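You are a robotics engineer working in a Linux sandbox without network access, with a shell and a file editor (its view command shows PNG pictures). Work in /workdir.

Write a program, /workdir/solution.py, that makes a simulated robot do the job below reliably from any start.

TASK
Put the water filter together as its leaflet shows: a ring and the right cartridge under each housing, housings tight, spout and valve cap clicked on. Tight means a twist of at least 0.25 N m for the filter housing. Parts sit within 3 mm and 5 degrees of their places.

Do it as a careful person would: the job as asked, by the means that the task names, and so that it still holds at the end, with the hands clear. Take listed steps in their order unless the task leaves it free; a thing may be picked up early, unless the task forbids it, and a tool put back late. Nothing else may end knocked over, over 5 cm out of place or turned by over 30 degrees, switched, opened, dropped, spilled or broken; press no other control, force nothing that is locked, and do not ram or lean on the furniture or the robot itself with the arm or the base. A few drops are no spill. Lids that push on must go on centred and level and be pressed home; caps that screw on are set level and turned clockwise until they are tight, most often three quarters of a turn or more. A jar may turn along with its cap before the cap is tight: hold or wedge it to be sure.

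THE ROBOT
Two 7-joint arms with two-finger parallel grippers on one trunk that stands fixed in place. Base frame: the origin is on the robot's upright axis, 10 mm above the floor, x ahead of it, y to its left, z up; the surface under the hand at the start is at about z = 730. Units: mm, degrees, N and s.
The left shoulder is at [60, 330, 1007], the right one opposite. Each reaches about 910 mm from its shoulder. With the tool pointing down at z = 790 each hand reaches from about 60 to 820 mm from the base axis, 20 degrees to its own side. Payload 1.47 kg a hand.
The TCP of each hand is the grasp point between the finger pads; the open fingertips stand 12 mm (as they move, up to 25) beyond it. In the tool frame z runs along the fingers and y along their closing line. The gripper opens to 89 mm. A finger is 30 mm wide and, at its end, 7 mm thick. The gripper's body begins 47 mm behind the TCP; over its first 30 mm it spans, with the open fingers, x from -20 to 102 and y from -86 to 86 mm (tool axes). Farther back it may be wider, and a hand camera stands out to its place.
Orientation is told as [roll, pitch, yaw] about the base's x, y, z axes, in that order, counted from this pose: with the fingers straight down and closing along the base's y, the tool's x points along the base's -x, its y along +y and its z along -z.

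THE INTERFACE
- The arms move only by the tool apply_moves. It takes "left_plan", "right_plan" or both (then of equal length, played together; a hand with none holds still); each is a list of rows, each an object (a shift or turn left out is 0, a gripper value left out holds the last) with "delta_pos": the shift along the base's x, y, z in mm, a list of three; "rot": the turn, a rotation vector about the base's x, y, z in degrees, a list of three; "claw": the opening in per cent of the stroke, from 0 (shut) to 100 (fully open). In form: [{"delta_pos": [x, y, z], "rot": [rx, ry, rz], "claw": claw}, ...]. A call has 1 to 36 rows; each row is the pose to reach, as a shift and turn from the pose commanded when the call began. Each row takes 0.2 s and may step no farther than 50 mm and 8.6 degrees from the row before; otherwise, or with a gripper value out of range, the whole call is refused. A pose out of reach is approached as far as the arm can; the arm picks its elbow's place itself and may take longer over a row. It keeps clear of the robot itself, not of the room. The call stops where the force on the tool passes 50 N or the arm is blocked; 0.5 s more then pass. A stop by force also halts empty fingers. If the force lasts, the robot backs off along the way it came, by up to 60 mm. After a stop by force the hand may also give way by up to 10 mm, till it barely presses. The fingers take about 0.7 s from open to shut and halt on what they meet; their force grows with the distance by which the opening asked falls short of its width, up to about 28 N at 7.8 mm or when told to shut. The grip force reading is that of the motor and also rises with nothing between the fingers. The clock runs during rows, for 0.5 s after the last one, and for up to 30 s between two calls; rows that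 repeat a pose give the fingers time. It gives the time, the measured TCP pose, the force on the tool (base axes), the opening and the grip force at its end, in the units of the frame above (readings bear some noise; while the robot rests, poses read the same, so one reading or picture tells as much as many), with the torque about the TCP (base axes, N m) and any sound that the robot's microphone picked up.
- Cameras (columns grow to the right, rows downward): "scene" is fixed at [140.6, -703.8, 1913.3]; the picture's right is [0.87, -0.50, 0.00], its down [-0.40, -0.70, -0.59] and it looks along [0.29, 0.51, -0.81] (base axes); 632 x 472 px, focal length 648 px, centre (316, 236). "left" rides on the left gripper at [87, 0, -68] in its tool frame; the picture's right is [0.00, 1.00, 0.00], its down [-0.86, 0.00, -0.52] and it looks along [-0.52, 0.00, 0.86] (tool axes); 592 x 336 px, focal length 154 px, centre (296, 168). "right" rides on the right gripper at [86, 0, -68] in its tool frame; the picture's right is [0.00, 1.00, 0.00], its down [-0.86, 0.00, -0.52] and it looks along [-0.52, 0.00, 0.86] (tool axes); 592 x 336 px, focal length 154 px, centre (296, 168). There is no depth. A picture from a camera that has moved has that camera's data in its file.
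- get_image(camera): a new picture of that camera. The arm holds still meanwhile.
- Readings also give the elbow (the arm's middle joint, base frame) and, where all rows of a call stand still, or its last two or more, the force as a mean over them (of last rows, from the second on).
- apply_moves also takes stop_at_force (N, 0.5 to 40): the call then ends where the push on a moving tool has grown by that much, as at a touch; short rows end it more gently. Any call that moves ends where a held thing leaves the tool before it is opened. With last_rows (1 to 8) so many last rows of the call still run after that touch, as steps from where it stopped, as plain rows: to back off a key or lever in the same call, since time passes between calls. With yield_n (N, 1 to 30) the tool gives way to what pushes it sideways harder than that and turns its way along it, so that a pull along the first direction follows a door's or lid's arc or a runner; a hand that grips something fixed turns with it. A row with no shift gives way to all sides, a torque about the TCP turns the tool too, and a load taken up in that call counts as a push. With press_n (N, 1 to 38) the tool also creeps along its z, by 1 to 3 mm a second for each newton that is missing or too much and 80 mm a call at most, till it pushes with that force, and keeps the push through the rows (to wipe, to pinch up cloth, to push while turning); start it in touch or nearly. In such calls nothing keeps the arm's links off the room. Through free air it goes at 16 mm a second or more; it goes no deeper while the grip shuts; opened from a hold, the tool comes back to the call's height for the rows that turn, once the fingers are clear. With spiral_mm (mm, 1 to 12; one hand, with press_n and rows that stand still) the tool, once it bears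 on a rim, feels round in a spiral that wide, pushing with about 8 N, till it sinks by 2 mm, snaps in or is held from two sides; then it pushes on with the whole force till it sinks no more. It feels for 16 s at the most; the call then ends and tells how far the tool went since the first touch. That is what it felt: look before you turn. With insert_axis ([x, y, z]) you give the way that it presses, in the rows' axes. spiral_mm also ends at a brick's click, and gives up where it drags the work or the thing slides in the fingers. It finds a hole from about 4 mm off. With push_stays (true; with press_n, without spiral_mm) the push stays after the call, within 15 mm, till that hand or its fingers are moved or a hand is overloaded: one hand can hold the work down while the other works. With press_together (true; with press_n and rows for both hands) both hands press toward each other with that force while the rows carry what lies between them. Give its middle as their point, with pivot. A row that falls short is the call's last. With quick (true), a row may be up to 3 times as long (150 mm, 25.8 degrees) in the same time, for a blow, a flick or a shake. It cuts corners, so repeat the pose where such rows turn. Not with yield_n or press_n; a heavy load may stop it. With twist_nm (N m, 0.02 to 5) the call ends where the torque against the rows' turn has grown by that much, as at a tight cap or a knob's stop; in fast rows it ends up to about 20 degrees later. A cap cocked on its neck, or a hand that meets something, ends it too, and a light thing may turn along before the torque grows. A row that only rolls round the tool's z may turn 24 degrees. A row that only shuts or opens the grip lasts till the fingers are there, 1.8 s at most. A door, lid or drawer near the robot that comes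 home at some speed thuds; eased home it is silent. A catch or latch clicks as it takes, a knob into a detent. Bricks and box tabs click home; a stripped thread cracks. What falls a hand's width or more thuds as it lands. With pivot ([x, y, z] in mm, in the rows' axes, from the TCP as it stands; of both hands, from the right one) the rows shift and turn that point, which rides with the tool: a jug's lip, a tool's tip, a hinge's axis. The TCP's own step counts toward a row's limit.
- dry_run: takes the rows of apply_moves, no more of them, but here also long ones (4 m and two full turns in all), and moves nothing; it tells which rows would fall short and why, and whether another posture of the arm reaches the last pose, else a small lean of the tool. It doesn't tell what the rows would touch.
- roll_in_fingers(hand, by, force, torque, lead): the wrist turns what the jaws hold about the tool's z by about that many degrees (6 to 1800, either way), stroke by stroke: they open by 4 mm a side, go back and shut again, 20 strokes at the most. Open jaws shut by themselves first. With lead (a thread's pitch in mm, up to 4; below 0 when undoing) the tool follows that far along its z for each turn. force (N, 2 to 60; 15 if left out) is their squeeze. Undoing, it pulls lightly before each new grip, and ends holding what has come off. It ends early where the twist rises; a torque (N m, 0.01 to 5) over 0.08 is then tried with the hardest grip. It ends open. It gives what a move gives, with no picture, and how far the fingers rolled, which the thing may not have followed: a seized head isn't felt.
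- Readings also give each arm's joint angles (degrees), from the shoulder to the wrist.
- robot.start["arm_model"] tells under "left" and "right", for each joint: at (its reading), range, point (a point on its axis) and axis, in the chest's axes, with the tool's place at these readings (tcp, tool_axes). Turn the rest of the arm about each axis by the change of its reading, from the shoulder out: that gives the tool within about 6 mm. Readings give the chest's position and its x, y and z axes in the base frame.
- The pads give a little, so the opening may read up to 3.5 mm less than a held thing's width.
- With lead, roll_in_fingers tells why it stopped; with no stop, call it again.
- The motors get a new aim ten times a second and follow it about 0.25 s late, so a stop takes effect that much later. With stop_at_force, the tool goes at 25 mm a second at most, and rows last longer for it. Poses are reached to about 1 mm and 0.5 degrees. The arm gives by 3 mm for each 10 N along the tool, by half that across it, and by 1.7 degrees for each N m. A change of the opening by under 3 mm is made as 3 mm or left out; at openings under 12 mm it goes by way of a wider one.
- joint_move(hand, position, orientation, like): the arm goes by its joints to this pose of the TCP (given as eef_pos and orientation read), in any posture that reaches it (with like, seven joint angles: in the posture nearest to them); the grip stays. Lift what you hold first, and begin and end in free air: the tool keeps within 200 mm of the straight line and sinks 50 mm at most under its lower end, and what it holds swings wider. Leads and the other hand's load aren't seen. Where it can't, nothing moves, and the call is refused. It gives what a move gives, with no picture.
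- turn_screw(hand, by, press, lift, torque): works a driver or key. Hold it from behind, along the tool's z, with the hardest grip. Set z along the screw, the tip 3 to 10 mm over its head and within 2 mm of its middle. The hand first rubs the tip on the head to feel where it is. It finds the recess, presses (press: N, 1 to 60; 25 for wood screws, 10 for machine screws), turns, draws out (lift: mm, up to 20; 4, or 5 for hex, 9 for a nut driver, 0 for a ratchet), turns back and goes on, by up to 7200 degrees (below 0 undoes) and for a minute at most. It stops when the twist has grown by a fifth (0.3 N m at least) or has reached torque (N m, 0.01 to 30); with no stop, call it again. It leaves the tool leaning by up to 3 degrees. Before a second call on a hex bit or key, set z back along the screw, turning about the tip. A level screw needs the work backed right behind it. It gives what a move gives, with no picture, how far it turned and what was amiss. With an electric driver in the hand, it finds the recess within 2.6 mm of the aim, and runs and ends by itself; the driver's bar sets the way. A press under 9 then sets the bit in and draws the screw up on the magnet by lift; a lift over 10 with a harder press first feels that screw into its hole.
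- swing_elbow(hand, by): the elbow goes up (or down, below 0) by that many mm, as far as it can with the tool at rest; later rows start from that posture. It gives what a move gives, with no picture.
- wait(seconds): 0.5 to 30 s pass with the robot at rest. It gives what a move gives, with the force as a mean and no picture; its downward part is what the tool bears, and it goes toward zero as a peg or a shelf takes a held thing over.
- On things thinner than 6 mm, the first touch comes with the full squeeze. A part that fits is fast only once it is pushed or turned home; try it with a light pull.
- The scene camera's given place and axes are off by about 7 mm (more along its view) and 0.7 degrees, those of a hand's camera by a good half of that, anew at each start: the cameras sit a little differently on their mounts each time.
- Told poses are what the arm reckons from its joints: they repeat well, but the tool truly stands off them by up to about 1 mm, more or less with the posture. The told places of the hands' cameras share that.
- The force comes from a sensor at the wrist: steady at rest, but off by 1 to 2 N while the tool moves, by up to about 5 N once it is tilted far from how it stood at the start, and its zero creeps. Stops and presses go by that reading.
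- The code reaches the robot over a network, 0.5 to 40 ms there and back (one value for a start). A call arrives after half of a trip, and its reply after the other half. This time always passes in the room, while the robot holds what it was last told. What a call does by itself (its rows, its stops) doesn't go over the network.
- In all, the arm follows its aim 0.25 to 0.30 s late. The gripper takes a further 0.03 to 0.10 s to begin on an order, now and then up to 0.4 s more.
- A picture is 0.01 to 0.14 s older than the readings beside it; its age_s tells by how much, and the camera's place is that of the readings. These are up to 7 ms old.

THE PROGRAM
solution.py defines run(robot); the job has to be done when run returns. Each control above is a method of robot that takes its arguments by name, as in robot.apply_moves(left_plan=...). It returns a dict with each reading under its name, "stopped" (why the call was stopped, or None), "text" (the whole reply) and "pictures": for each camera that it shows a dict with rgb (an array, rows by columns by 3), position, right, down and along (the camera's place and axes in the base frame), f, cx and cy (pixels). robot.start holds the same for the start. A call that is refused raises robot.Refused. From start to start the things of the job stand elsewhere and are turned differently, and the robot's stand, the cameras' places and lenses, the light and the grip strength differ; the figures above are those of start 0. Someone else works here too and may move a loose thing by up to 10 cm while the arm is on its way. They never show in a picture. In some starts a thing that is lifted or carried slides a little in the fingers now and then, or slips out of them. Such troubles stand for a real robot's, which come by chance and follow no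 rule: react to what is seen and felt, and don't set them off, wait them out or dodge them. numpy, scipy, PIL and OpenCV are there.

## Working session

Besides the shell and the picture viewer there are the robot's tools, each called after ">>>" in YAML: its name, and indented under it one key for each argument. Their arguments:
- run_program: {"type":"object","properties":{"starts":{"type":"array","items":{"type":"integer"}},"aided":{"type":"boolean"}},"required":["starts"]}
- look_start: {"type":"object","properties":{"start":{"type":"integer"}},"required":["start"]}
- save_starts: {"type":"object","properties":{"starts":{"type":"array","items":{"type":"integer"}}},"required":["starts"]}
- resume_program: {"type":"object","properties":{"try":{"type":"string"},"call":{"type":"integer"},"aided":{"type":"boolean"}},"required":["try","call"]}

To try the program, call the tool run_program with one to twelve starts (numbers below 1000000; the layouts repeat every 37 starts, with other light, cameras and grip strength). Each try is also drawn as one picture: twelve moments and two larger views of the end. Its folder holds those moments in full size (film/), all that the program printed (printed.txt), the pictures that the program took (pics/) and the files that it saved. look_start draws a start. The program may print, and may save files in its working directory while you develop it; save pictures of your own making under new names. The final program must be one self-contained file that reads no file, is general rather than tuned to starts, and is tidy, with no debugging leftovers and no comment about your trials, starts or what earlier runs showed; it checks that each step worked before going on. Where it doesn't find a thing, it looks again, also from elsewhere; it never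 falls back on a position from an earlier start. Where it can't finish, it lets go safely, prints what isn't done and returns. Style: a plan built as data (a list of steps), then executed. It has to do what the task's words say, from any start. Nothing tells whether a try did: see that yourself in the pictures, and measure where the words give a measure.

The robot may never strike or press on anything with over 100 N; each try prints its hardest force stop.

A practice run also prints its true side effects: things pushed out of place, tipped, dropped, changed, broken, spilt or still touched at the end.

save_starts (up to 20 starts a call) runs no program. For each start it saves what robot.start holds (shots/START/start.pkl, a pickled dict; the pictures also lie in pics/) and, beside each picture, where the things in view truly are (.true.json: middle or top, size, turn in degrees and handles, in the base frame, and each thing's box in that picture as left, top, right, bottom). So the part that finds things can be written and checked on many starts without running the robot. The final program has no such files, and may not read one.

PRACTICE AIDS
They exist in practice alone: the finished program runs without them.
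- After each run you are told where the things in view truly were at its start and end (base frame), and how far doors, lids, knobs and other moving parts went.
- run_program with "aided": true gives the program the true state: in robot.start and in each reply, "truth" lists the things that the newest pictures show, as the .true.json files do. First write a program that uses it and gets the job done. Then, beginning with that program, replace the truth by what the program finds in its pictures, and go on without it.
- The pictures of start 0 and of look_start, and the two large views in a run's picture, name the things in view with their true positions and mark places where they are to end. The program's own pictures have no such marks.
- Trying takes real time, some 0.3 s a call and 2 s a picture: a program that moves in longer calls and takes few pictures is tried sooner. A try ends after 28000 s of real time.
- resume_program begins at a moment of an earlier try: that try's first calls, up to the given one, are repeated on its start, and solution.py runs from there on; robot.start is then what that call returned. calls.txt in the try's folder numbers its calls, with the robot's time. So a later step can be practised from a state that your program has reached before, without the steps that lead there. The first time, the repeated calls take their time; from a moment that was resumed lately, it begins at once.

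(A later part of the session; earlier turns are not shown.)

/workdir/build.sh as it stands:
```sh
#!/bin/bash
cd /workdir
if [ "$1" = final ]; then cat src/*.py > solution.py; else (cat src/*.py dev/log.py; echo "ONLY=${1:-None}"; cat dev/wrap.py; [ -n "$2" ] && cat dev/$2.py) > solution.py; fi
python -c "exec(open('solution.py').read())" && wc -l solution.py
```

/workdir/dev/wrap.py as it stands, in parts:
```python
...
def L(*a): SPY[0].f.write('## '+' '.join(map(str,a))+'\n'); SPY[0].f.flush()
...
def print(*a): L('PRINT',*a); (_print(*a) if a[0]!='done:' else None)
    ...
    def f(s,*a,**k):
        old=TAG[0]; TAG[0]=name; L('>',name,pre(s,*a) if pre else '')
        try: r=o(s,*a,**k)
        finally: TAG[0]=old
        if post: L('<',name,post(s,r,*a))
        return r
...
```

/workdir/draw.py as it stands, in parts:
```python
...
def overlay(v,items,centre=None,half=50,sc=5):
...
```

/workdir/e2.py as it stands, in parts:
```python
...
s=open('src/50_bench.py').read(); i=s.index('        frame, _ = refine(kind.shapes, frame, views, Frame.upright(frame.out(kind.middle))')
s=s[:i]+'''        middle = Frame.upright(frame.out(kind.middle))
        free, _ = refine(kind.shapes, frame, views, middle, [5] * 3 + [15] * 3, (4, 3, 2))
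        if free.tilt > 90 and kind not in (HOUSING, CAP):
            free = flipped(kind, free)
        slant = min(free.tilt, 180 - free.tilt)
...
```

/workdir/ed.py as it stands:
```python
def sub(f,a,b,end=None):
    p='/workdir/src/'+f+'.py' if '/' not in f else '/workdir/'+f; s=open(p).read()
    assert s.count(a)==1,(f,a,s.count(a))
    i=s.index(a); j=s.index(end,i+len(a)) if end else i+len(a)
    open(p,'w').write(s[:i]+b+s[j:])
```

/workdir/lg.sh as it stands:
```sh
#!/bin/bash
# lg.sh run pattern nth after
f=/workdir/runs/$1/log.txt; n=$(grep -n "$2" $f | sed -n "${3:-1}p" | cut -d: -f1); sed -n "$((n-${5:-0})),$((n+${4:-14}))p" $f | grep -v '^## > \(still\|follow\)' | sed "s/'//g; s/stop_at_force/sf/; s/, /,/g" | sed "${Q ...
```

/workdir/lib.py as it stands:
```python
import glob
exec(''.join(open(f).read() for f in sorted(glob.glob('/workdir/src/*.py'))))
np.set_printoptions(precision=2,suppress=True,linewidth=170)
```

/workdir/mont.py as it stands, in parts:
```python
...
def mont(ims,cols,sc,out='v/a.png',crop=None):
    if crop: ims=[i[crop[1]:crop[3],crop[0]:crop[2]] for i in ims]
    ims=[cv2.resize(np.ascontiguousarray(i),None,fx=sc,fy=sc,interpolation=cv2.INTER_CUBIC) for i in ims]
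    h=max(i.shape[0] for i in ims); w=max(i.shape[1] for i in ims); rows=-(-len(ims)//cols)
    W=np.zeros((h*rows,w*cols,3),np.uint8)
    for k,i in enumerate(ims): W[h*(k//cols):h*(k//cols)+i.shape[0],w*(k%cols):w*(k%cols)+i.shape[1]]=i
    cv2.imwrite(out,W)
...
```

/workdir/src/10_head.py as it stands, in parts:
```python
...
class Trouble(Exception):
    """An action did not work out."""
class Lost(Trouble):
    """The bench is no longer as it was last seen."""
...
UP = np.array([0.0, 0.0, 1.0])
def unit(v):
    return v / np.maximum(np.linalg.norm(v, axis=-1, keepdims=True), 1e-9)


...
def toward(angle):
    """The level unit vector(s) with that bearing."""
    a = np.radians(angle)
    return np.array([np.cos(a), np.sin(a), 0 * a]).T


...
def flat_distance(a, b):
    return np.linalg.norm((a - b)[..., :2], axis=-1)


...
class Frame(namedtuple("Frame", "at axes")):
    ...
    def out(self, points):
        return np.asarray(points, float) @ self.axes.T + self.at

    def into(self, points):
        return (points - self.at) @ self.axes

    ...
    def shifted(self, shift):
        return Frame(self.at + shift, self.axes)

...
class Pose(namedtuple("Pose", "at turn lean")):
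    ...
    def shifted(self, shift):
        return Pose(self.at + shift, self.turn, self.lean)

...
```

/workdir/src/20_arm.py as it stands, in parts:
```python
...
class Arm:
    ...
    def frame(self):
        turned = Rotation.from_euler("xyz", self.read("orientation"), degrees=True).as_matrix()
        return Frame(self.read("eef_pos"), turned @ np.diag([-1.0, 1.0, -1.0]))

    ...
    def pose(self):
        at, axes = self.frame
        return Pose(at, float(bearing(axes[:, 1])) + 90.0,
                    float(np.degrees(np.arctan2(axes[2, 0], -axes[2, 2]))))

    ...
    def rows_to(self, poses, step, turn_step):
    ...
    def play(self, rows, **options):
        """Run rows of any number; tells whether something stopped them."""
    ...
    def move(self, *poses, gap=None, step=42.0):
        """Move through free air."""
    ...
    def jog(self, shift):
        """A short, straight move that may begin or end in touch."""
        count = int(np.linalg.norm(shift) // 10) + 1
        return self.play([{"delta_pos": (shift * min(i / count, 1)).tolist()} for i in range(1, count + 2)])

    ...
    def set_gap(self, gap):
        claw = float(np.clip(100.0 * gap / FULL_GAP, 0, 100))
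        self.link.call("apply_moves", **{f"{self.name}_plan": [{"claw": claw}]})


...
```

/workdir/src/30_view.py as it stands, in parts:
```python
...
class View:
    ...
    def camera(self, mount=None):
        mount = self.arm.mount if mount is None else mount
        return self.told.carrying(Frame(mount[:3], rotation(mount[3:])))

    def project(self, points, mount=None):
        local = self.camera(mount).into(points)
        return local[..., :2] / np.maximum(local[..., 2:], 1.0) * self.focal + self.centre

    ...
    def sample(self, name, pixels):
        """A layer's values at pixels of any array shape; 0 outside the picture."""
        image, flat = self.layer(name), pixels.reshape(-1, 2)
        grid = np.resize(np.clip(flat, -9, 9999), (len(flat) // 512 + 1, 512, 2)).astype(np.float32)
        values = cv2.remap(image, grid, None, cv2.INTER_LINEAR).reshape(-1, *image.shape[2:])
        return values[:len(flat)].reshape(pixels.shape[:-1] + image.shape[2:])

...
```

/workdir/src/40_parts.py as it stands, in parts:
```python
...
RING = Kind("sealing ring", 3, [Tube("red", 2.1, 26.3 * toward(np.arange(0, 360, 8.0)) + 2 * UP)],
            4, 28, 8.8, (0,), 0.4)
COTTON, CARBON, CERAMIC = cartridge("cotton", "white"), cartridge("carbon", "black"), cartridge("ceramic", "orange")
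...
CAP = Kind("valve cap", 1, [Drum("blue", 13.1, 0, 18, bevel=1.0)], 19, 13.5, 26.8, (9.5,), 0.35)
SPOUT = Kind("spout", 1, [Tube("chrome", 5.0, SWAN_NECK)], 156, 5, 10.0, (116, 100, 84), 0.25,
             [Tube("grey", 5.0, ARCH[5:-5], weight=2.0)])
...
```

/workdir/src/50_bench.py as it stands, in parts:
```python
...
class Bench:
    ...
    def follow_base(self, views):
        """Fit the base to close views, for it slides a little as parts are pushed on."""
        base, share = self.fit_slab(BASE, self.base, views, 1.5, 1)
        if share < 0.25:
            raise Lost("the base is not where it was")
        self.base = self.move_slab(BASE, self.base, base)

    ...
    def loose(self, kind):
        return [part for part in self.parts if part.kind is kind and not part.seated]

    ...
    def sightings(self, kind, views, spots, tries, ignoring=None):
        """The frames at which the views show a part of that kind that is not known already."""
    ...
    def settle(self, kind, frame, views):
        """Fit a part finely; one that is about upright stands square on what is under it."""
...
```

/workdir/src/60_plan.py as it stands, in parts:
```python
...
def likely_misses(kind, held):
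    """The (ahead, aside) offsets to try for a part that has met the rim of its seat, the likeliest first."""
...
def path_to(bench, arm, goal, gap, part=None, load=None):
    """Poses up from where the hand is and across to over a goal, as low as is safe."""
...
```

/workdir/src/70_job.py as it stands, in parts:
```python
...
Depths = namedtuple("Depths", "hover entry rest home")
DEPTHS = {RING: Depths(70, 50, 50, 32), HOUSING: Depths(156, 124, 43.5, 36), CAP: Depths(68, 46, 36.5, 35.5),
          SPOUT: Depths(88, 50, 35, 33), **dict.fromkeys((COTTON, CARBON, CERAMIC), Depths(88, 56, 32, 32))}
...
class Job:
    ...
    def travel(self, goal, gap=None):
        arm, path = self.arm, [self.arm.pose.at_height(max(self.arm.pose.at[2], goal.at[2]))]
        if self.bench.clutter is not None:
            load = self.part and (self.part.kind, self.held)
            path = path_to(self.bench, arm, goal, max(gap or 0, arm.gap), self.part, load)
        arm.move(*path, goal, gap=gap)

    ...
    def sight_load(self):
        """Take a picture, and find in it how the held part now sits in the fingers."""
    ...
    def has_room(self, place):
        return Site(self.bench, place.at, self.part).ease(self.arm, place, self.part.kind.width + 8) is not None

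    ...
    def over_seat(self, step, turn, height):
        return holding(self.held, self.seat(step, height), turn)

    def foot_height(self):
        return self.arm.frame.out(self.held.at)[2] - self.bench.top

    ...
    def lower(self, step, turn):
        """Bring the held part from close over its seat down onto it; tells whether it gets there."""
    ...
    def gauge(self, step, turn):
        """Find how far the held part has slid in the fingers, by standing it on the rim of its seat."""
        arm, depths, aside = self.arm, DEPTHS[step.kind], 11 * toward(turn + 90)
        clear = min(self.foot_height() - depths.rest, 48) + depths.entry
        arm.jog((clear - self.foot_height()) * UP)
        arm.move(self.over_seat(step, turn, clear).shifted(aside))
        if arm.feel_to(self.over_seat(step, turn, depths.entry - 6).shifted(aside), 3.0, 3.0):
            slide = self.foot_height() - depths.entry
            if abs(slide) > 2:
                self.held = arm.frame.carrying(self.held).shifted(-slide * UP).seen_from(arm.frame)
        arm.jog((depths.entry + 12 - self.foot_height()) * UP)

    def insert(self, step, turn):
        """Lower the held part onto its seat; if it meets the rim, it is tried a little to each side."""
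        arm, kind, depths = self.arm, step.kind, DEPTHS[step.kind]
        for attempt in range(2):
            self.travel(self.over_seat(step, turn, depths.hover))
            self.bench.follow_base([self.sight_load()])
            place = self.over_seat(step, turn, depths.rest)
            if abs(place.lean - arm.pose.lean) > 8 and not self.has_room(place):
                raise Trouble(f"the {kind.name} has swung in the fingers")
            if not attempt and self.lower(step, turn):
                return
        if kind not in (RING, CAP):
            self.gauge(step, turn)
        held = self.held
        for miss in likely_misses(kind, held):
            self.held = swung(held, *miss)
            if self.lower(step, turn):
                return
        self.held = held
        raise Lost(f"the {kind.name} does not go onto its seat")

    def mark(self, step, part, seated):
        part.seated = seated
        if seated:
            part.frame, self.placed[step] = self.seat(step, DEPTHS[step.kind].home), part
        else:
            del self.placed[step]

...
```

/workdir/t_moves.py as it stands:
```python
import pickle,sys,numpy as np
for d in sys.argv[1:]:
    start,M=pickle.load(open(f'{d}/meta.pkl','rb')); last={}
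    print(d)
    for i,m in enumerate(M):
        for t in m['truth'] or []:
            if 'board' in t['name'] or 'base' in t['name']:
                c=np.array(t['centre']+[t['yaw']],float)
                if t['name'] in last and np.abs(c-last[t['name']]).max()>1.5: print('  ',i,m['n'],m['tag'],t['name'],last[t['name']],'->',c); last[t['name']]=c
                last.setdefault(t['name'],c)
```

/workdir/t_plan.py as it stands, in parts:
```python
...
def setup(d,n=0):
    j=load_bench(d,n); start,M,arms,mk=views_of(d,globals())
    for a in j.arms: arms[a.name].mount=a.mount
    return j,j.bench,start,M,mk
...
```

```bash
cd /workdir && cat > e3.py <<'E'
from ed import sub
sub('70_job','''    def insert(self''','''    def aim(self, step, turn):
        """Bring the held part over its seat, and look at both."""
        self.travel(self.over_seat(step, turn, DEPTHS[step.kind].hover))
        self.bench.follow_base([self.sight_load()])
        place = self.over_seat(step, turn, DEPTHS[step.kind].rest)
        if abs(place.lean - self.arm.pose.lean) > 8 and not self.has_room(place):
            raise Trouble(f"the {step.kind.name} has swung in the fingers")

    def insert(self, step, turn):
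        """Lower the held part onto its seat; if it meets the rim, it is tried a little to each side."""
        self.aim(step, turn)
        if self.lower(step, turn):
            return
        self.aim(step, turn)
        if step.kind not in (RING, CAP):
            self.gauge(step, turn)
        held = self.held
        for miss in likely_misses(step.kind, held):
            self.held = swung(held, *miss)
            if self.lower(step, turn):
                return
        self.held = held
        raise Lost(f"the {step.kind.name} does not go onto its seat")

''','''    def mark(''')
sub('70_job','''        clear = min(self.foot_height() - depths.rest, 48) + depths.entry
        arm.jog((clear - self.foot_height()) * UP)
        arm.move(self.over_seat(step, turn, clear).shifted(aside))
''','''        arm.move(self.over_seat(step, turn, depths.hover).shifted(aside))
''')
E
python e3.py; cat > dev/p1.py <<'E'

# experiment: a wrong belief of how the part sits in the fingers
_pk=Job.pick; RND=[None]
def pk(s,part,carry):
    if RND[0] is None: RND[0]=np.random.default_rng(int(abs(s.link.robot.start['pictures']['left']['rgb'].sum())))
    _pk(s,part,carry); r=RND[0]
    a=r.choice([-1,1])*r.uniform(3,11 if part.kind is SPOUT else 7); L('PERTURB',part.kind.name,round(a,1))
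    s.held=swung(s.held,a,0)
Job.pick=pk
sight_in_hand=lambda k,b,v:b
_sw=swung
def swung(h,a,b): L('try',a,b); return _sw(h,a,b)
E
./build.sh "[3,6,9,10]" p1
```

```text
1901 solution.py
```

>>> run_program:
  starts: [12,16,19,22,23,25]
  aided: true

```text
start 12: the program ran to its end; ended at 387 s after 213 calls; force stops 0; side effects: none; picture: runs/015_start12/film.png
truly, at the start (base frame, mm): filter base middle [588.0, -115.0, 760.0], turned 72.0 degrees; cotton cartridge middle [627.0, 101.0, 786.0], turned -4.0 degrees; carbon cartridge middle [736.0, 121.0, 786.0], turned -91.0 degrees; ceramic cartridge middle [524.0, 134.0, 786.0], turned 168.0 degrees; sealing ring middle [546.0, -380.0, 750.0], turned -91.0 degrees; sealing ring middle [636.0, -382.0, 750.0], turned -91.0 degrees; sealing ring middle [726.0, -384.0, 750.0], turned -91.0 degrees; filter housing middle [558.0, 210.0, 788.0], turned -91.0 degrees; filter housing middle [648.0, 208.0, 788.0], turned -91.0 degrees; filter housing middle [738.0, 206.0, 788.0], turned -91.0 degrees; swan-neck spout middle [687.0, -468.0, 818.0], turned 179.0 degrees; valve cap middle [466.0, -381.0, 742.0], turned 179.0 degrees; cartridge board middle [647.0, 168.0, 736.0], turned -91.0 degrees; seal board middle [635.0, -422.0, 746.0], turned -91.0 degrees
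truly, at the end (base frame, mm): filter base middle [586.0, -114.0, 760.0], turned 71.0 degrees; cotton cartridge middle [547.0, -227.0, 810.0], turned 26.0 degrees; carbon cartridge middle [736.0, 121.0, 786.0], turned -91.0 degrees; ceramic cartridge middle [524.0, 134.0, 786.0], turned 168.0 degrees; sealing ring middle [545.0, -380.0, 750.0], turned -91.0 degrees; sealing ring middle [635.0, -382.0, 750.0], turned -91.0 degrees; sealing ring middle [725.0, -383.0, 750.0], turned -91.0 degrees; filter housing middle [558.0, 210.0, 788.0], turned -91.0 degrees; filter housing middle [648.0, 208.0, 788.0], turned -91.0 degrees; filter housing middle [548.0, -227.0, 816.0], turned -92.0 degrees; swan-neck spout middle [617.0, 55.0, 842.0], turned 71.0 degrees; valve cap middle [654.0, 4.0, 777.0], turned -151.0 degrees; seal board middle [635.0, -422.0, 746.0], turned -91.0 degrees

start 16: the program ran to its end; ended at 563 s after 218 calls; force stops 0; side effects: none; picture: runs/015_start16/film.png
truly, at the start (base frame, mm): filter base middle [566.0, -58.0, 761.0], turned 95.0 degrees; cotton cartridge middle [543.0, 177.0, 787.0], turned -39.0 degrees; carbon cartridge middle [638.0, 180.0, 787.0], turned -2.0 degrees; ceramic cartridge middle [377.0, 181.0, 779.0], turned 28.0 degrees; sealing ring middle [434.0, -324.0, 751.0], turned -95.0 degrees; sealing ring middle [524.0, -332.0, 751.0], turned -95.0 degrees; sealing ring middle [613.0, -340.0, 751.0], turned -95.0 degrees; filter housing middle [471.0, 283.0, 789.0], turned -93.0 degrees; filter housing middle [561.0, 278.0, 789.0], turned -93.0 degrees; filter housing middle [651.0, 273.0, 789.0], turned -93.0 degrees; swan-neck spout middle [569.0, -421.0, 818.0], turned 175.0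 degrees; valve cap middle [391.0, -447.0, 750.0], turned 153.0 degrees; cartridge board middle [559.0, 238.0, 737.0], turned -93.0 degrees; seal board middle [520.0, -372.0, 747.0], turned -95.0 degrees; thumb nut middle [687.0, 488.0, 748.0], turned -93.0 degrees; peg middle [679.0, 542.0, 774.0], turned -93.0 degrees
truly, at the end (base frame, mm): filter base middle [566.0, -58.0, 761.0], turned 95.0 degrees; cotton cartridge middle [577.0, -176.0, 811.0], turned -39.0 degrees; carbon cartridge middle [638.0, 180.0, 787.0], turned -2.0 degrees; ceramic cartridge middle [377.0, 181.0, 779.0], turned 28.0 degrees; sealing ring middle [487.0, -397.0, 743.0], turned 95.0 degrees; sealing ring middle [574.0, -343.0, 751.0], turned -91.0 degrees; sealing ring middle [664.0, -344.0, 751.0], turned -90.0 degrees; filter housing middle [578.0, -177.0, 817.0], turned 143.0 degrees; filter housing middle [561.0, 278.0, 789.0], turned -93.0 degrees; filter housing middle [651.0, 273.0, 789.0], turned -93.0 degrees; swan-neck spout middle [631.0, -430.0, 819.0], turned -177.0 degrees; valve cap middle [499.0, -393.0, 754.0], turned 178.0 degrees; seal board middle [579.0, -384.0, 747.0], turned -90.0 degrees; cartridge board middle [559.0, 238.0, 737.0], turned -93.0 degrees; peg middle [679.0, 542.0, 774.0], turned -93.0 degrees; thumb nut middle [687.0, 488.0, 748.0], turned -93.0 degrees
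valve cap clicked on: the right arm was stopped on its way
valve cap clicked on: the valve cap has moved
valve cap clicked on: the valve cap has moved
valve cap clicked on: the valve cap has moved
valve cap clicked on: the valve cap has moved
valve cap clicked on: the valve cap has moved
valve cap clicked on: the valve cap has moved
valve cap clicked on: the valve cap has moved
valve cap clicked on: the valve cap has moved
valve cap clicked on: the valve cap has moved
valve cap clicked on: the valve cap has moved
valve cap clicked on: the valve cap has moved
valve cap clicked on: the valve cap has moved
valve cap clicked on: the valve cap has moved
not done: valve cap clicked on; spout clicked on

start 19: the program ran to its end; ended at 329 s after 168 calls; force stops 0; side effects: none; picture: runs/015_start19/film.png
truly, at the start (base frame, mm): filter base middle [444.0, -142.0, 767.0], turned -120.0 degrees; cotton cartridge middle [480.0, 139.0, 793.0], turned 14.0 degrees; carbon cartridge middle [600.0, 113.0, 793.0], turned -93.0 degrees; ceramic cartridge middle [381.0, 142.0, 793.0], turned -19.0 degrees; sealing ring middle [400.0, -417.0, 757.0], turned -89.0 degrees; sealing ring middle [490.0, -414.0, 757.0], turned -89.0 degrees; sealing ring middle [580.0, -412.0, 757.0], turned -89.0 degrees; filter housing middle [424.0, 207.0, 795.0], turned -93.0 degrees; filter housing middle [514.0, 203.0, 795.0], turned -93.0 degrees; filter housing middle [604.0, 198.0, 795.0], turned -93.0 degrees; swan-neck spout middle [545.0, -498.0, 824.0], turned -179.0 degrees; valve cap middle [310.0, -464.0, 748.0], turned -172.0 degrees; cartridge board middle [512.0, 163.0, 743.0], turned -93.0 degrees; seal board middle [491.0, -454.0, 753.0],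 turned -89.0 degrees; thumb nut middle [640.0, 412.0, 754.0], turned -93.0 degrees; slotted hanger middle [751.0, 325.0, 763.0], turned -3.0 degrees
truly, at the end (base frame, mm): filter base middle [444.0, -141.0, 767.0], turned -120.0 degrees; cotton cartridge middle [504.0, -39.0, 817.0], turned 50.0 degrees; carbon cartridge middle [600.0, 113.0, 793.0], turned -93.0 degrees; ceramic cartridge middle [381.0, 142.0, 793.0], turned -19.0 degrees; sealing ring middle [400.0, -417.0, 757.0], turned -89.0 degrees; sealing ring middle [490.0, -414.0, 757.0], turned -89.0 degrees; sealing ring middle [580.0, -412.0, 757.0], turned -89.0 degrees; filter housing middle [424.0, 207.0, 795.0], turned -93.0 degrees; filter housing middle [504.0, -39.0, 823.0], turned 58.0 degrees; filter housing middle [604.0, 198.0, 795.0], turned -93.0 degrees; swan-neck spout middle [381.0, -302.0, 849.0], turned -119.0 degrees; valve cap middle [354.0, -244.0, 783.0], turned -119.0 degrees; seal board middle [491.0, -454.0, 753.0], turned -89.0 degrees; peg middle [633.0, 467.0, 780.0], turned -93.0 degrees; thumb nut middle [640.0, 412.0, 754.0], turned -93.0 degrees; peg middle [696.0, 463.0, 780.0], turned -93.0 degrees

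start 22: the program ran to its end; ended at 395 s after 236 calls; force stops 0; side effects: none; picture: runs/015_start22/film.png
truly, at the start (base frame, mm): filter base middle [445.0, -111.0, 766.0], turned 120.0 degrees; cotton cartridge middle [511.0, 134.0, 792.0], turned 103.0 degrees; carbon cartridge middle [625.0, 143.0, 792.0], turned -96.0 degrees; ceramic cartridge middle [446.0, 160.0, 792.0], turned -96.0 degrees; sealing ring middle [370.0, -354.0, 756.0], turned -101.0 degrees; sealing ring middle [458.0, -371.0, 756.0], turned -101.0 degrees; sealing ring middle [546.0, -388.0, 756.0], turned -101.0 degrees; filter housing middle [454.0, 245.0, 794.0], turned -96.0 degrees; filter housing middle [544.0, 236.0, 794.0], turned -96.0 degrees; filter housing middle [633.0, 227.0, 794.0], turned -96.0 degrees; swan-neck spout middle [494.0, -465.0, 824.0], turned 169.0 degrees; valve cap middle [318.0, -414.0, 756.0], turned 97.0 degrees; seal board middle [450.0, -410.0, 752.0], turned -101.0 degrees; cartridge board middle [540.0, 196.0, 742.0], turned -96.0 degrees; filter leaflet middle [802.0, -93.0, 871.0], turned -97.0 degrees; thumb nut middle [677.0, 419.0, 754.0], turned -97.0 degrees
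truly, at the end (base frame, mm): filter base middle [443.0, -111.0, 766.0], turned 119.0 degrees; cotton cartridge middle [502.0, -214.0, 816.0], turned 99.0 degrees; carbon cartridge middle [625.0, 143.0, 792.0], turned -96.0 degrees; ceramic cartridge middle [446.0, 160.0, 792.0], turned -96.0 degrees; sealing ring middle [369.0, -357.0, 756.0], turned -101.0 degrees; sealing ring middle [457.0, -373.0, 756.0], turned -100.0 degrees; sealing ring middle [546.0, -390.0, 756.0], turned -100.0 degrees; filter housing middle [454.0, 245.0, 794.0], turned -96.0 degrees; filter housing middle [501.0, -214.0, 822.0], turned -174.0 degrees; filter housing middle [633.0, 227.0, 794.0], turned -96.0 degrees; swan-neck spout middle [337.0, 25.0, 848.0], turned 119.0 degrees; valve cap middle [400.0, 19.0, 783.0], turned 155.0 degrees; seal board middle [450.0, -413.0, 752.0], turned -100.0 degrees; peg middle [674.0, 474.0, 779.0], turned -97.0 degrees; thumb nut middle [677.0, 419.0, 754.0], turned -97.0 degrees; cartridge board middle [540.0, 196.0, 742.0], turned -96.0 degrees

start 23: the program ran to its end; ended at 425 s after 271 calls; force stops 0; side effects: none; picture: runs/015_start23/film.png
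truly, at the start (base frame, mm): filter base middle [542.0, -206.0, 763.0], turned -161.0 degrees; cotton cartridge middle [627.0, 29.0, 789.0], turned -103.0 degrees; carbon cartridge middle [714.0, 8.0, 789.0], turned -103.0 degrees; ceramic cartridge middle [462.0, 144.0, 781.0], turned -46.0 degrees; sealing ring middle [404.0, -442.0, 753.0], turned -109.0 degrees; sealing ring middle [489.0, -472.0, 753.0], turned -109.0 degrees; sealing ring middle [574.0, -501.0, 753.0], turned -109.0 degrees; filter housing middle [558.0, 132.0, 791.0], turned -103.0 degrees; filter housing middle [646.0, 112.0, 791.0], turned -103.0 degrees; filter housing middle [734.0, 91.0, 791.0], turned -103.0 degrees; swan-neck spout middle [511.0, -569.0, 820.0], turned 161.0 degrees; valve cap middle [371.0, -495.0, 752.0], turned -87.0 degrees; seal board middle [476.0, -509.0, 749.0], turned -109.0 degrees; filter leaflet middle [853.0, -238.0, 867.0], turned -105.0 degrees
truly, at the end (base frame, mm): filter base middle [542.0, -206.0, 763.0], turned -162.0 degrees; cotton cartridge middle [655.0, -168.0, 813.0], turned -103.0 degrees; carbon cartridge middle [714.0, 8.0, 789.0], turned -103.0 degrees; ceramic cartridge middle [462.0, 144.0, 781.0], turned -46.0 degrees; sealing ring middle [404.0, -442.0, 753.0], turned -109.0 degrees; sealing ring middle [489.0, -471.0, 753.0], turned -109.0 degrees; sealing ring middle [574.0, -501.0, 753.0], turned -109.0 degrees; filter housing middle [655.0, -169.0, 819.0], turned -134.0 degrees; filter housing middle [646.0, 112.0, 791.0], turned -103.0 degrees; filter housing middle [734.0, 91.0, 791.0], turned -103.0 degrees; swan-neck spout middle [389.0, -284.0, 845.0], turned -162.0 degrees; valve cap middle [407.0, -224.0, 779.0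], turned -74.0 degrees; seal board middle [476.0, -509.0, 749.0], turned -109.0 degrees

start 25: the program ran to its end; ended at 440 s after 271 calls; force stops 0; side effects: none; picture: runs/015_start25/film.png
truly, at the start (base frame, mm): filter base middle [543.0, -188.0, 759.0], turned 143.0 degrees; cotton cartridge middle [609.0, 70.0, 785.0], turned 71.0 degrees; carbon cartridge middle [680.0, 56.0, 785.0], turned -99.0 degrees; ceramic cartridge middle [483.0, 107.0, 785.0], turned -16.0 degrees; sealing ring middle [412.0, -436.0, 749.0], turned -102.0 degrees; sealing ring middle [500.0, -455.0, 749.0], turned -102.0 degrees; sealing ring middle [588.0, -473.0, 749.0], turned -102.0 degrees; filter housing middle [514.0, 167.0, 787.0], turned -99.0 degrees; filter housing middle [603.0, 154.0, 787.0], turned -99.0 degrees; filter housing middle [692.0, 140.0, 787.0], turned -99.0 degrees; swan-neck spout middle [534.0, -549.0, 817.0], turned 168.0 degrees; valve cap middle [346.0, -548.0, 748.0], turned -34.0 degrees; cartridge board middle [597.0, 114.0, 735.0], turned -99.0 degrees; seal board middle [491.0, -494.0, 745.0], turned -102.0 degrees
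truly, at the end (base frame, mm): filter base middle [543.0, -189.0, 759.0], turned 143.0 degrees; cotton cartridge middle [638.0, -261.0, 809.0], turned 121.0 degrees; carbon cartridge middle [680.0, 56.0, 785.0], turned -99.0 degrees; ceramic cartridge middle [483.0, 107.0, 785.0], turned -16.0 degrees; sealing ring middle [412.0, -436.0, 749.0], turned -102.0 degrees; sealing ring middle [500.0, -455.0, 749.0], turned -102.0 degrees; sealing ring middle [588.0, -473.0, 749.0], turned -102.0 degrees; filter housing middle [637.0, -261.0, 815.0], turned -142.0 degrees; filter housing middle [603.0, 154.0, 787.0], turned -99.0 degrees; filter housing middle [692.0, 140.0, 787.0], turned -99.0 degrees; swan-neck spout middle [391.0, -107.0, 841.0], turned 143.0 degrees; valve cap middle [452.0, -87.0, 776.0], turned 40.0 degrees; seal board middle [491.0, -494.0, 745.0], turned -102.0 degrees
```

```bash
cd /workdir && for s in 12 16 19 22 23 25; do grep "PERTURB\|## try\|< sink\|< is_sock" runs/015_start$s/log.txt | sed 's/## //; s/np.//; s/< sink (\(.\)[a-z_]*, .foot \([0-9.]*\).*/\1\2/; s/try \([-0-9.]\{1,5\}\)[0-9]* /@\1,/; s/< is_socketed/sock/; s/PERTURB/\n  /' | tr '\n' ' ' | sed 's/    /\n/g'; done; echo; W=220 ./lg.sh 015_start16 'pick valve' 1 42 0; python t_moves.py runs/015_start16
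```

```text
cotton cartridge -5.1 @-5.12,0 F55.4 @0,0 F56.1 @2.5,0 T31.9
 housing 4.3 @4.261,0 T42.0
 valve cap 3.5 @3.539,0 T36.7
 spout 8.9 @8.879,0 F52.7 @0.0,0 F48.7 @2.5,0 F49.7 @5.0,0 F49.6 @-2.5,0 T32.9 sock True 
cotton cartridge 4.6 @4.553,0 T32.8
 housing 5.9 @5.922,0 F46.9 @0,0 T46.4
 valve cap 4.3 @4.341,0 
cotton cartridge 3.3 @3.333,0 T32.2
 housing 6.2 @6.223,0 F47.0 @0,0 T46.2
 valve cap -5.5 @-5.51,0 F46.5 @0,0 T35.9
 spout 3.4 @3.386,0 F52.0 @0.0,0 T33.1 sock True 
cotton cartridge 5.8 @5.793,0 T32.1
 housing 4.9 @4.853,0 T45.8
 valve cap -6.4 @-6.40,0 F46.3 @0,0 F46.0 @2.5,0 T36.4
 spout 10.4 @10.40,0 F51.3 @0.0,0 F51.2 @2.5,0 F51.2 @5.0,0 F51.2 @-2.5,0 F51.6 @7.5,0 T33.7 sock False @10.0,0 T32.8 sock False @12.5,0 T32.8 sock False @-5.0,0 T34.7 sock True 
cotton cartridge 3.5 @3.525,0 T31.9
 housing -4.1 @-4.13,0 T42.0
 valve cap 5.1 @5.093,0 F46.4 @0,0 F47.2 @2.5,0 F46.3 @-2.5,0 F46.0 @0,2 F46.0 @0,-2 F45.8 @5,0 F46.7 @-5,0 T38.3
 spout 5.1 @5.111,0 F52.4 @0.0,0 F51.6 @2.5,0 F51.6 @5.0,0 F51.4 @-2.5,0 F51.3 @7.5,0 F51.1 @10.0,0 T33.1 sock False @12.5,0 T32.6 sock False @-5.0,0 F51.2 @15.0,0 T32.3 sock False @17.5,0 T32.5 sock False @-7.5,0 T33.4 sock True 
cotton cartridge -5.9 @-5.86,0 F55.8 @0,0 F55.2 @2.5,0 T31.6
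 housing 4.9 @4.922,0 F47.1 @0,0 F46.7 @2.5,0 F46.8 @-2.5,0 T42.2
 valve cap -6.7 @-6.73,0 F46.5 @0,0 F46.0 @2.5,0 F45.4 @-2.5,0 F45.9 @0,2 F45.6 @0,-2 F45.7 @5,0 T36.4
 spout -10.3 @-10.3,0 F51.9 @0.0,0 F51.2 @2.5,0 F52.1 @5.0,0 F51.4 @-2.5,0 F51.1 @7.5,0 T33.1 sock True 
## > pick valve cap [ 391.4 -447.3  750.2] ease 14.0 right lean 0/-0 roll -11/7 goal [579.8  78.9 769.2]
102 t256 r 19  -> [392.0,-447.0,803.8] [-0.1,-0.2,149.8] F[0.0,-0.1,-0.1] Tz-0.02 g40.8/0.0 
103 pic right #20
## < still_there (np.True_,1.00,ERR [1.  0.4 0.2] tilt 0.0/0)
104 t257 r 2  -> [391.7,-446.5,791.0] [0.1,0.1,150.4] F[0.0,-0.4,0.0] Tz-0.02 g40.8/0.0 
105 t259 r 6 {sf: 4.0} -> [392.4,-446.9,769.1] [0.0,0.1,149.8] F[0.4,0.2,0.3] Tz-0.02 g40.8/0.0 
106 t260 r 1  -> [392.5,-446.9,769.2] [0.0,0.1,149.8] F[0.4,0.0,0.3] Tz-0.02 g26.7/27.6 
107 t262 r 7 {sf: 7.0} -> [392.5,-447.2,797.2] [0.0,0.1,149.8] F[0.3,-0.2,0.1] Tz-0.03 g26.7/27.9 
## < pick (([-0.7, 0. ,28.5]),([  0.1,  0. ,-57.3]))
## PERTURB valve cap 4.3
## try 4.341076413443978 0
## > insert 
108 t264 r 22  -> [443.0,-302.9,844.7] [0.1,-0.5,170.4] F[-0.1,-0.3,0.3] Tz-0.03 g0.0/17.5 [STOP 8 (right hand): the held thing left the tool; the commanded pose is now the measured one]
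## PRINT valve cap clicked on: the right arm was stopped on its way
## > recover 
109 t266 r 6  -> [443.3,-302.7,884.6] [0.1,-0.5,170.3] F[0.3,-0.3,0.2] Tz-0.03 g0.0/17.7 
## > overview 
110 t269 r 13  -> [469.7,-129.8,1040.3] [0.1,31.0,-169.7] F[-0.5,-0.1,0.1] Tz-0.03 g88.8/0.1 
111 pic right #21
112 t272 r 12  -> [520.4,-400.4,1039.2] [-0.2,30.9,179.6] F[-0.4,-0.1,0.3] Tz-0.04 g88.8/0.1 
113 pic right #22
114 t275 r 8  -> [369.7,-440.4,1037.6] [0.3,25.1,-179.8] F[-0.3,-0.2,-0.1] Tz-0.02 g88.8/0.1 
115 pic right #23
116 t276 r 4  -> [370.7,-439.4,1036.5] [-0.1,24.7,-179.9] F[-0.4,-0.4,0.2] Tz-0.01 g88.8/0.1 
117 t277 joint r 0  -> [369.7,-440.3,1037.3] [0.0,24.7,-179.9] F[-0.1,0.1,0.1] Tz-0.04 g88.8/0.0 
118 t280 l 13  -> [469.4,129.6,1039.9] [-0.2,30.9,170.1] F[0.5,-0.3,1.5] Tz0.02 g88.3/0.0 
119 pic left #24
120 t284 l 12  -> [520.5,400.7,1039.8] [0.5,30.9,179.9] F[0.4,0.1,1.5] Tz-0.01 g88.3/0.0 
121 pic left #25
122 t286 l 8  -> [370.2,439.3,1037.7] [-0.5,25.3,179.7] F[0.8,-0.3,1.1] Tz0.02 g88.3/0.1 
123 pic left #26
## > take_stock 
## < take_stock [(cera,[377.0,182.0,779.0],0),(carb,[639.0,181.0,787.0],0),(hous,[561.0,279.0,789.0],0),(hous,[651.0,274.0,789.0],0),(seal,[524.0,-332.0,751.0],0),(seal,[615.0,-340.0,751.0],0),(seal,[435.0,-381.0,743.0],
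## > pick valve cap [ 434.9 -371.6  756.1] ease 10.5 right lean -15/9 roll -12/-10 goal [580.3  79.9 769.2]
124 t299 l 4  -> [370.3,439.8,1036.4] [0.4,24.8,-179.4] F[0.5,-0.5,1.1] Tz0.03 g88.3/0.0 
125 t300 joint l 0  -> [370.2,439.8,1036.3] [0.1,25.1,179.9] F[0.5,-0.2,1.0] Tz0.01 g88.3/0.1 
126 t303 r 16  -> [438.9,-373.3,818.8] [0.1,-14.5,154.7] F[0.4,-0.2,0.2] Tz-0.02 g41.3/0.1 
127 pic right #27
## < still_there (False,0.00,ERR [-64.1  21.4   2.1] tilt 23.9/91)
## > find_again 
128 t306 r 10  -> [434.6,-372.2,872.5] [0.2,-0.3,123.7] F[0.1,0.0,-0.1] Tz-0.03 g88.3/0.0 
runs/015_start16
   27 127 pick seal board [ 520. -372.  747.  -95.] -> [ 579. -384.  747.  -90.]
```

```bash
cd /workdir && grep "< still_there\|< find_again\|> pick" runs/015_start16/log.txt | tail -39 | head -14 | cut -c1-150;  cat > t_x.py <<'E'
import sys; sys.argv=sys.argv[:1]
from t_plan import *; from draw import *; from mont import mont
j,b,start,M,mk=setup('015_start16',1); ims=[]
for i in (21,22,23,28,29,30,31,32):
    t=[t for t in M[i]['truth'] if 'cap' in t['name']][0]; ims.append(overlay(mk(M[i]),[],np.array(t['centre']),32,5))
print(t); mont(ims,4,1)
E
python t_x.py
```

```text
## > pick valve cap [ 434.9 -371.6  756.1] ease 10.5 right lean -15/9 roll -12/-10 goal [580.3  79.9 769.2]
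## < still_there (False, '0.00', 'ERR [-64.1  21.4   2.1] tilt 23.9/91')
## < find_again (array([ 500.3, -391. ,  755.5]), '0.97', 'ERR [1.3 2.  1.5] tilt 81.0/91')
## > pick valve cap [ 500.3 -391.   755.5] ease 3.5 right lean -30/51 roll 45/149 goal [ 480.  -210.   736.7]
## < still_there (False, '0.22', 'ERR [9.  0.7 1.5] tilt 81.0/91')
## < find_again (array([ 500.3, -391.7,  754.1]), '0.87', 'ERR [1.3 1.3 0.1] tilt 92.1/91')
## > pick valve cap [ 500.3 -391.7  754.1] ease 1.2 right lean 60/-32 roll 151/41 goal [ 480.  -170.   736.7]
## < still_there (np.False_, '0.94', 'ERR [ 0.7 -0.1 -0.4] tilt 87.7/91')
## < find_again (array([ 500.3, -391.7,  754.7]), '0.96', 'ERR [1.3 1.3 0.7] tilt 86.5/91')
## > pick valve cap [ 500.3 -391.7  754.7] ease 2.9 right lean -30/57 roll 48/-152 goal [ 480.  -170.   736.7]
## < still_there (np.False_, '0.88', 'ERR [1.3 2.5 0.2] tilt 92.3/91')
## < find_again (array([ 500.5, -391.7,  754.7]), '0.95', 'ERR [1.5 1.3 0.7] tilt 87.1/91')
## > pick valve cap [ 500.5 -391.7  754.7] ease 3.0 right lean -30/57 roll 47/-152 goal [ 480.  -170.   736.7]
## < still_there (np.False_, '0.92', 'ERR [1.2 3.4 1.3] tilt 94.3/91')
{'name': 'valve cap', 'centre': [499.0, -393.0, 754.0], 'size': [27.0, 27.0, 19.0], 'yaw': 178.0, 'tilt': 91, 'foot_top_z': [738.0, 771.0]}
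```

View /workdir/v/a.png

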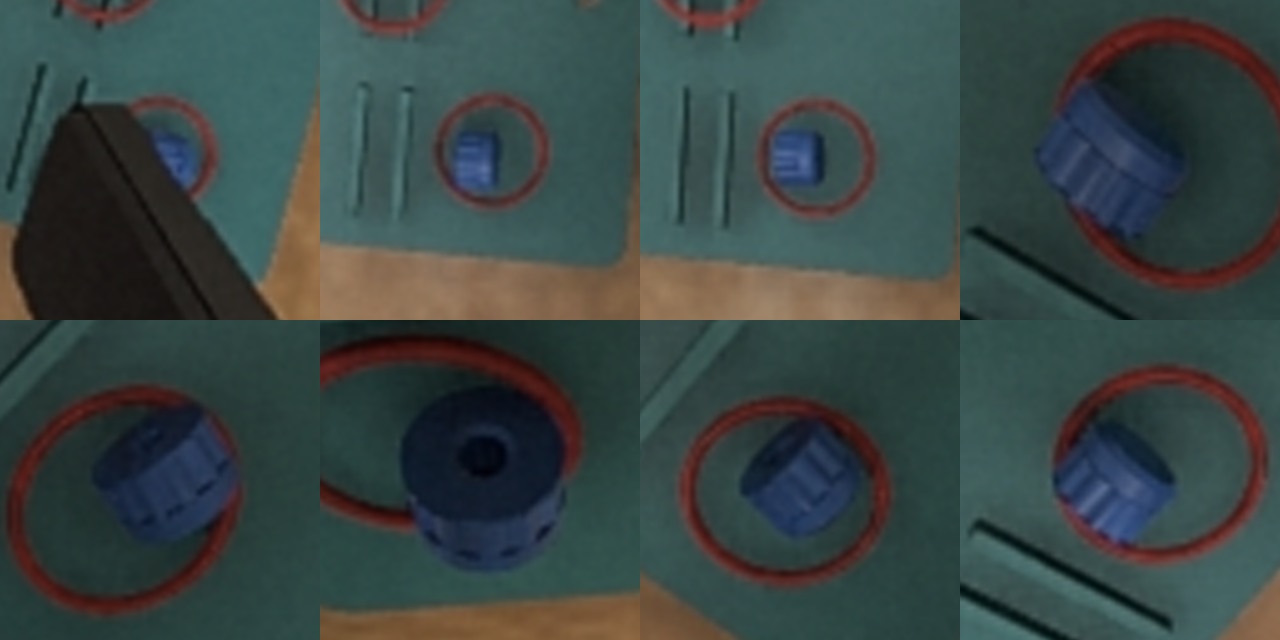

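```bash
cd /workdir && cat > t_x.py <<'E'
import sys; sys.argv=sys.argv[:1]
from t_plan import *
j,b,start,M,mk=setup('015_start16',1); spokes=toward(np.arange(0,360,30.))
for i in range(28,56,3):
    V=[mk(m) for m in M[i:i+2]]; f=next(b.sightings(CAP,V,b.spots[flat_distance(b.spots,np.array([500,-393,0]))<60],3,b.loose(CAP)[0])); o=[]
    for v,(end,z) in product(V+[mk(M[i+2])],((-1,0),(1,19))):
        c=end*unit(f.into(v.camera().at)-z*UP)[2]
        if c>.05:
            px=np.array([v.project(f.out(r*spokes+z*UP)) for r in (2,4,8.5)]); mi,m2,fa=np.log(v.sample('rgb',px)[...,2]+1)
            o.append('end %d cos %.2f: %.2f %.2f'%(end,c,np.median(fa)-np.quantile(mi,.25),np.median(fa)-np.quantile([mi,m2],.1)))
    print(f.axis,*o,sep=' | ')
E
python t_x.py
```

```text
[0.17 0.97 0.16] | end -1 cos 0.08: 0.14 0.18 | end 1 cos 0.49: -0.12 0.03 | end 1 cos 0.89: 0.68 0.69
[-0.07 -1.   -0.04] | end -1 cos 0.29: 0.07 0.16 | end 1 cos 0.26: -0.02 -0.01 | end 1 cos 0.07: -0.11 -0.04
[0.07 1.   0.06] | end 1 cos 0.31: -0.05 0.02 | end -1 cos 0.25: 0.07 0.08 | end 1 cos 0.85: 1.01 1.11
[0.09 0.99 0.05] | end 1 cos 0.32: -0.15 -0.01 | end -1 cos 0.24: 0.10 0.11 | end 1 cos 0.85: 0.79 0.88
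[0.09 1.   0.04] | end 1 cos 0.31: -0.21 -0.05 | end -1 cos 0.24: 0.12 0.12 | end 1 cos 0.84: 0.65 0.80
[0.06 1.   0.07] | end 1 cos 0.34: -0.05 0.06 | end -1 cos 0.22: 0.13 0.13 | end 1 cos 0.86: 1.24 1.27
[0.09 0.99 0.06] | end 1 cos 0.33: -0.09 0.05 | end -1 cos 0.22: 0.09 0.10 | end 1 cos 0.85: 0.57 0.72
[0.05 1.   0.08] | end 1 cos 0.34: -0.02 0.07 | end -1 cos 0.22: 0.17 0.19 | end 1 cos 0.86: 1.36 1.36
[0.1  0.99 0.06] | end 1 cos 0.34: -0.13 0.01 | end -1 cos 0.22: 0.06 0.07 | end 1 cos 0.85: 1.00 1.16
[0.11 0.99 0.09] | end 1 cos 0.35: -0.02 0.17 | end -1 cos 0.19: 0.16 0.18 | end 1 cos 0.87: 1.10 1.13
```

```bash
cd /workdir && cat > e3.py <<'E'
from ed import sub
sub('70_job','''        part.frame = self.bench.settle(kind, before, part.views + [view, view])
        return part.frame.axis @ before.axis > 0.9
''','''        part.views = part.views + [view, view]
        part.frame = self.bench.settle(kind, before, part.views)
        return True
''')
sub('70_job','''            raise Trouble(f"the {kind.name} has moved")
''','''            raise Trouble(f"the {kind.name} has moved")
        if part.frame.axis @ before.axis < 0.9:
            raise Trouble(f"the {kind.name} lies another way than it seemed")
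''')
sub('70_job',"Depths(156, 124, 43.5, 36)","Depths(156, 124, 42.3, 36)")
E
python e3.py; cat > dev/d1.py <<'E'

# experiment: let go of parts on the way, once for each kind in DROP
DROP=[COTTON,CARBON,CERAMIC]
_tv=Job.travel; RND=[None]
def tv(s,goal,gap=None):
    if RND[0] is None: RND[0]=np.random.default_rng(int(abs(s.link.robot.start['pictures']['left']['rgb'].sum())))
    if s.part and s.part.kind in DROP:
        DROP.remove(s.part.kind); a=s.arm
        path=path_to(s.bench,a,goal,a.gap,s.part,(s.part.kind,s.held)); rows=a.rows_to(path+[goal],42,7.5)[:36]
        n=min(len(rows)-1,RND[0].integers(2,9)); rows=rows[:n+1]; rows[n-1]['claw']=min(100,(a.gap+5)/.888)
        L('DROP',s.part.kind.name,n); a.play(rows); a.set_gap(0); raise Trouble('dropped on purpose')
    return _tv(s,goal,gap)
Job.travel=tv
E
./build.sh "[3,4,5]" d1
```

```text
1905 solution.py
```

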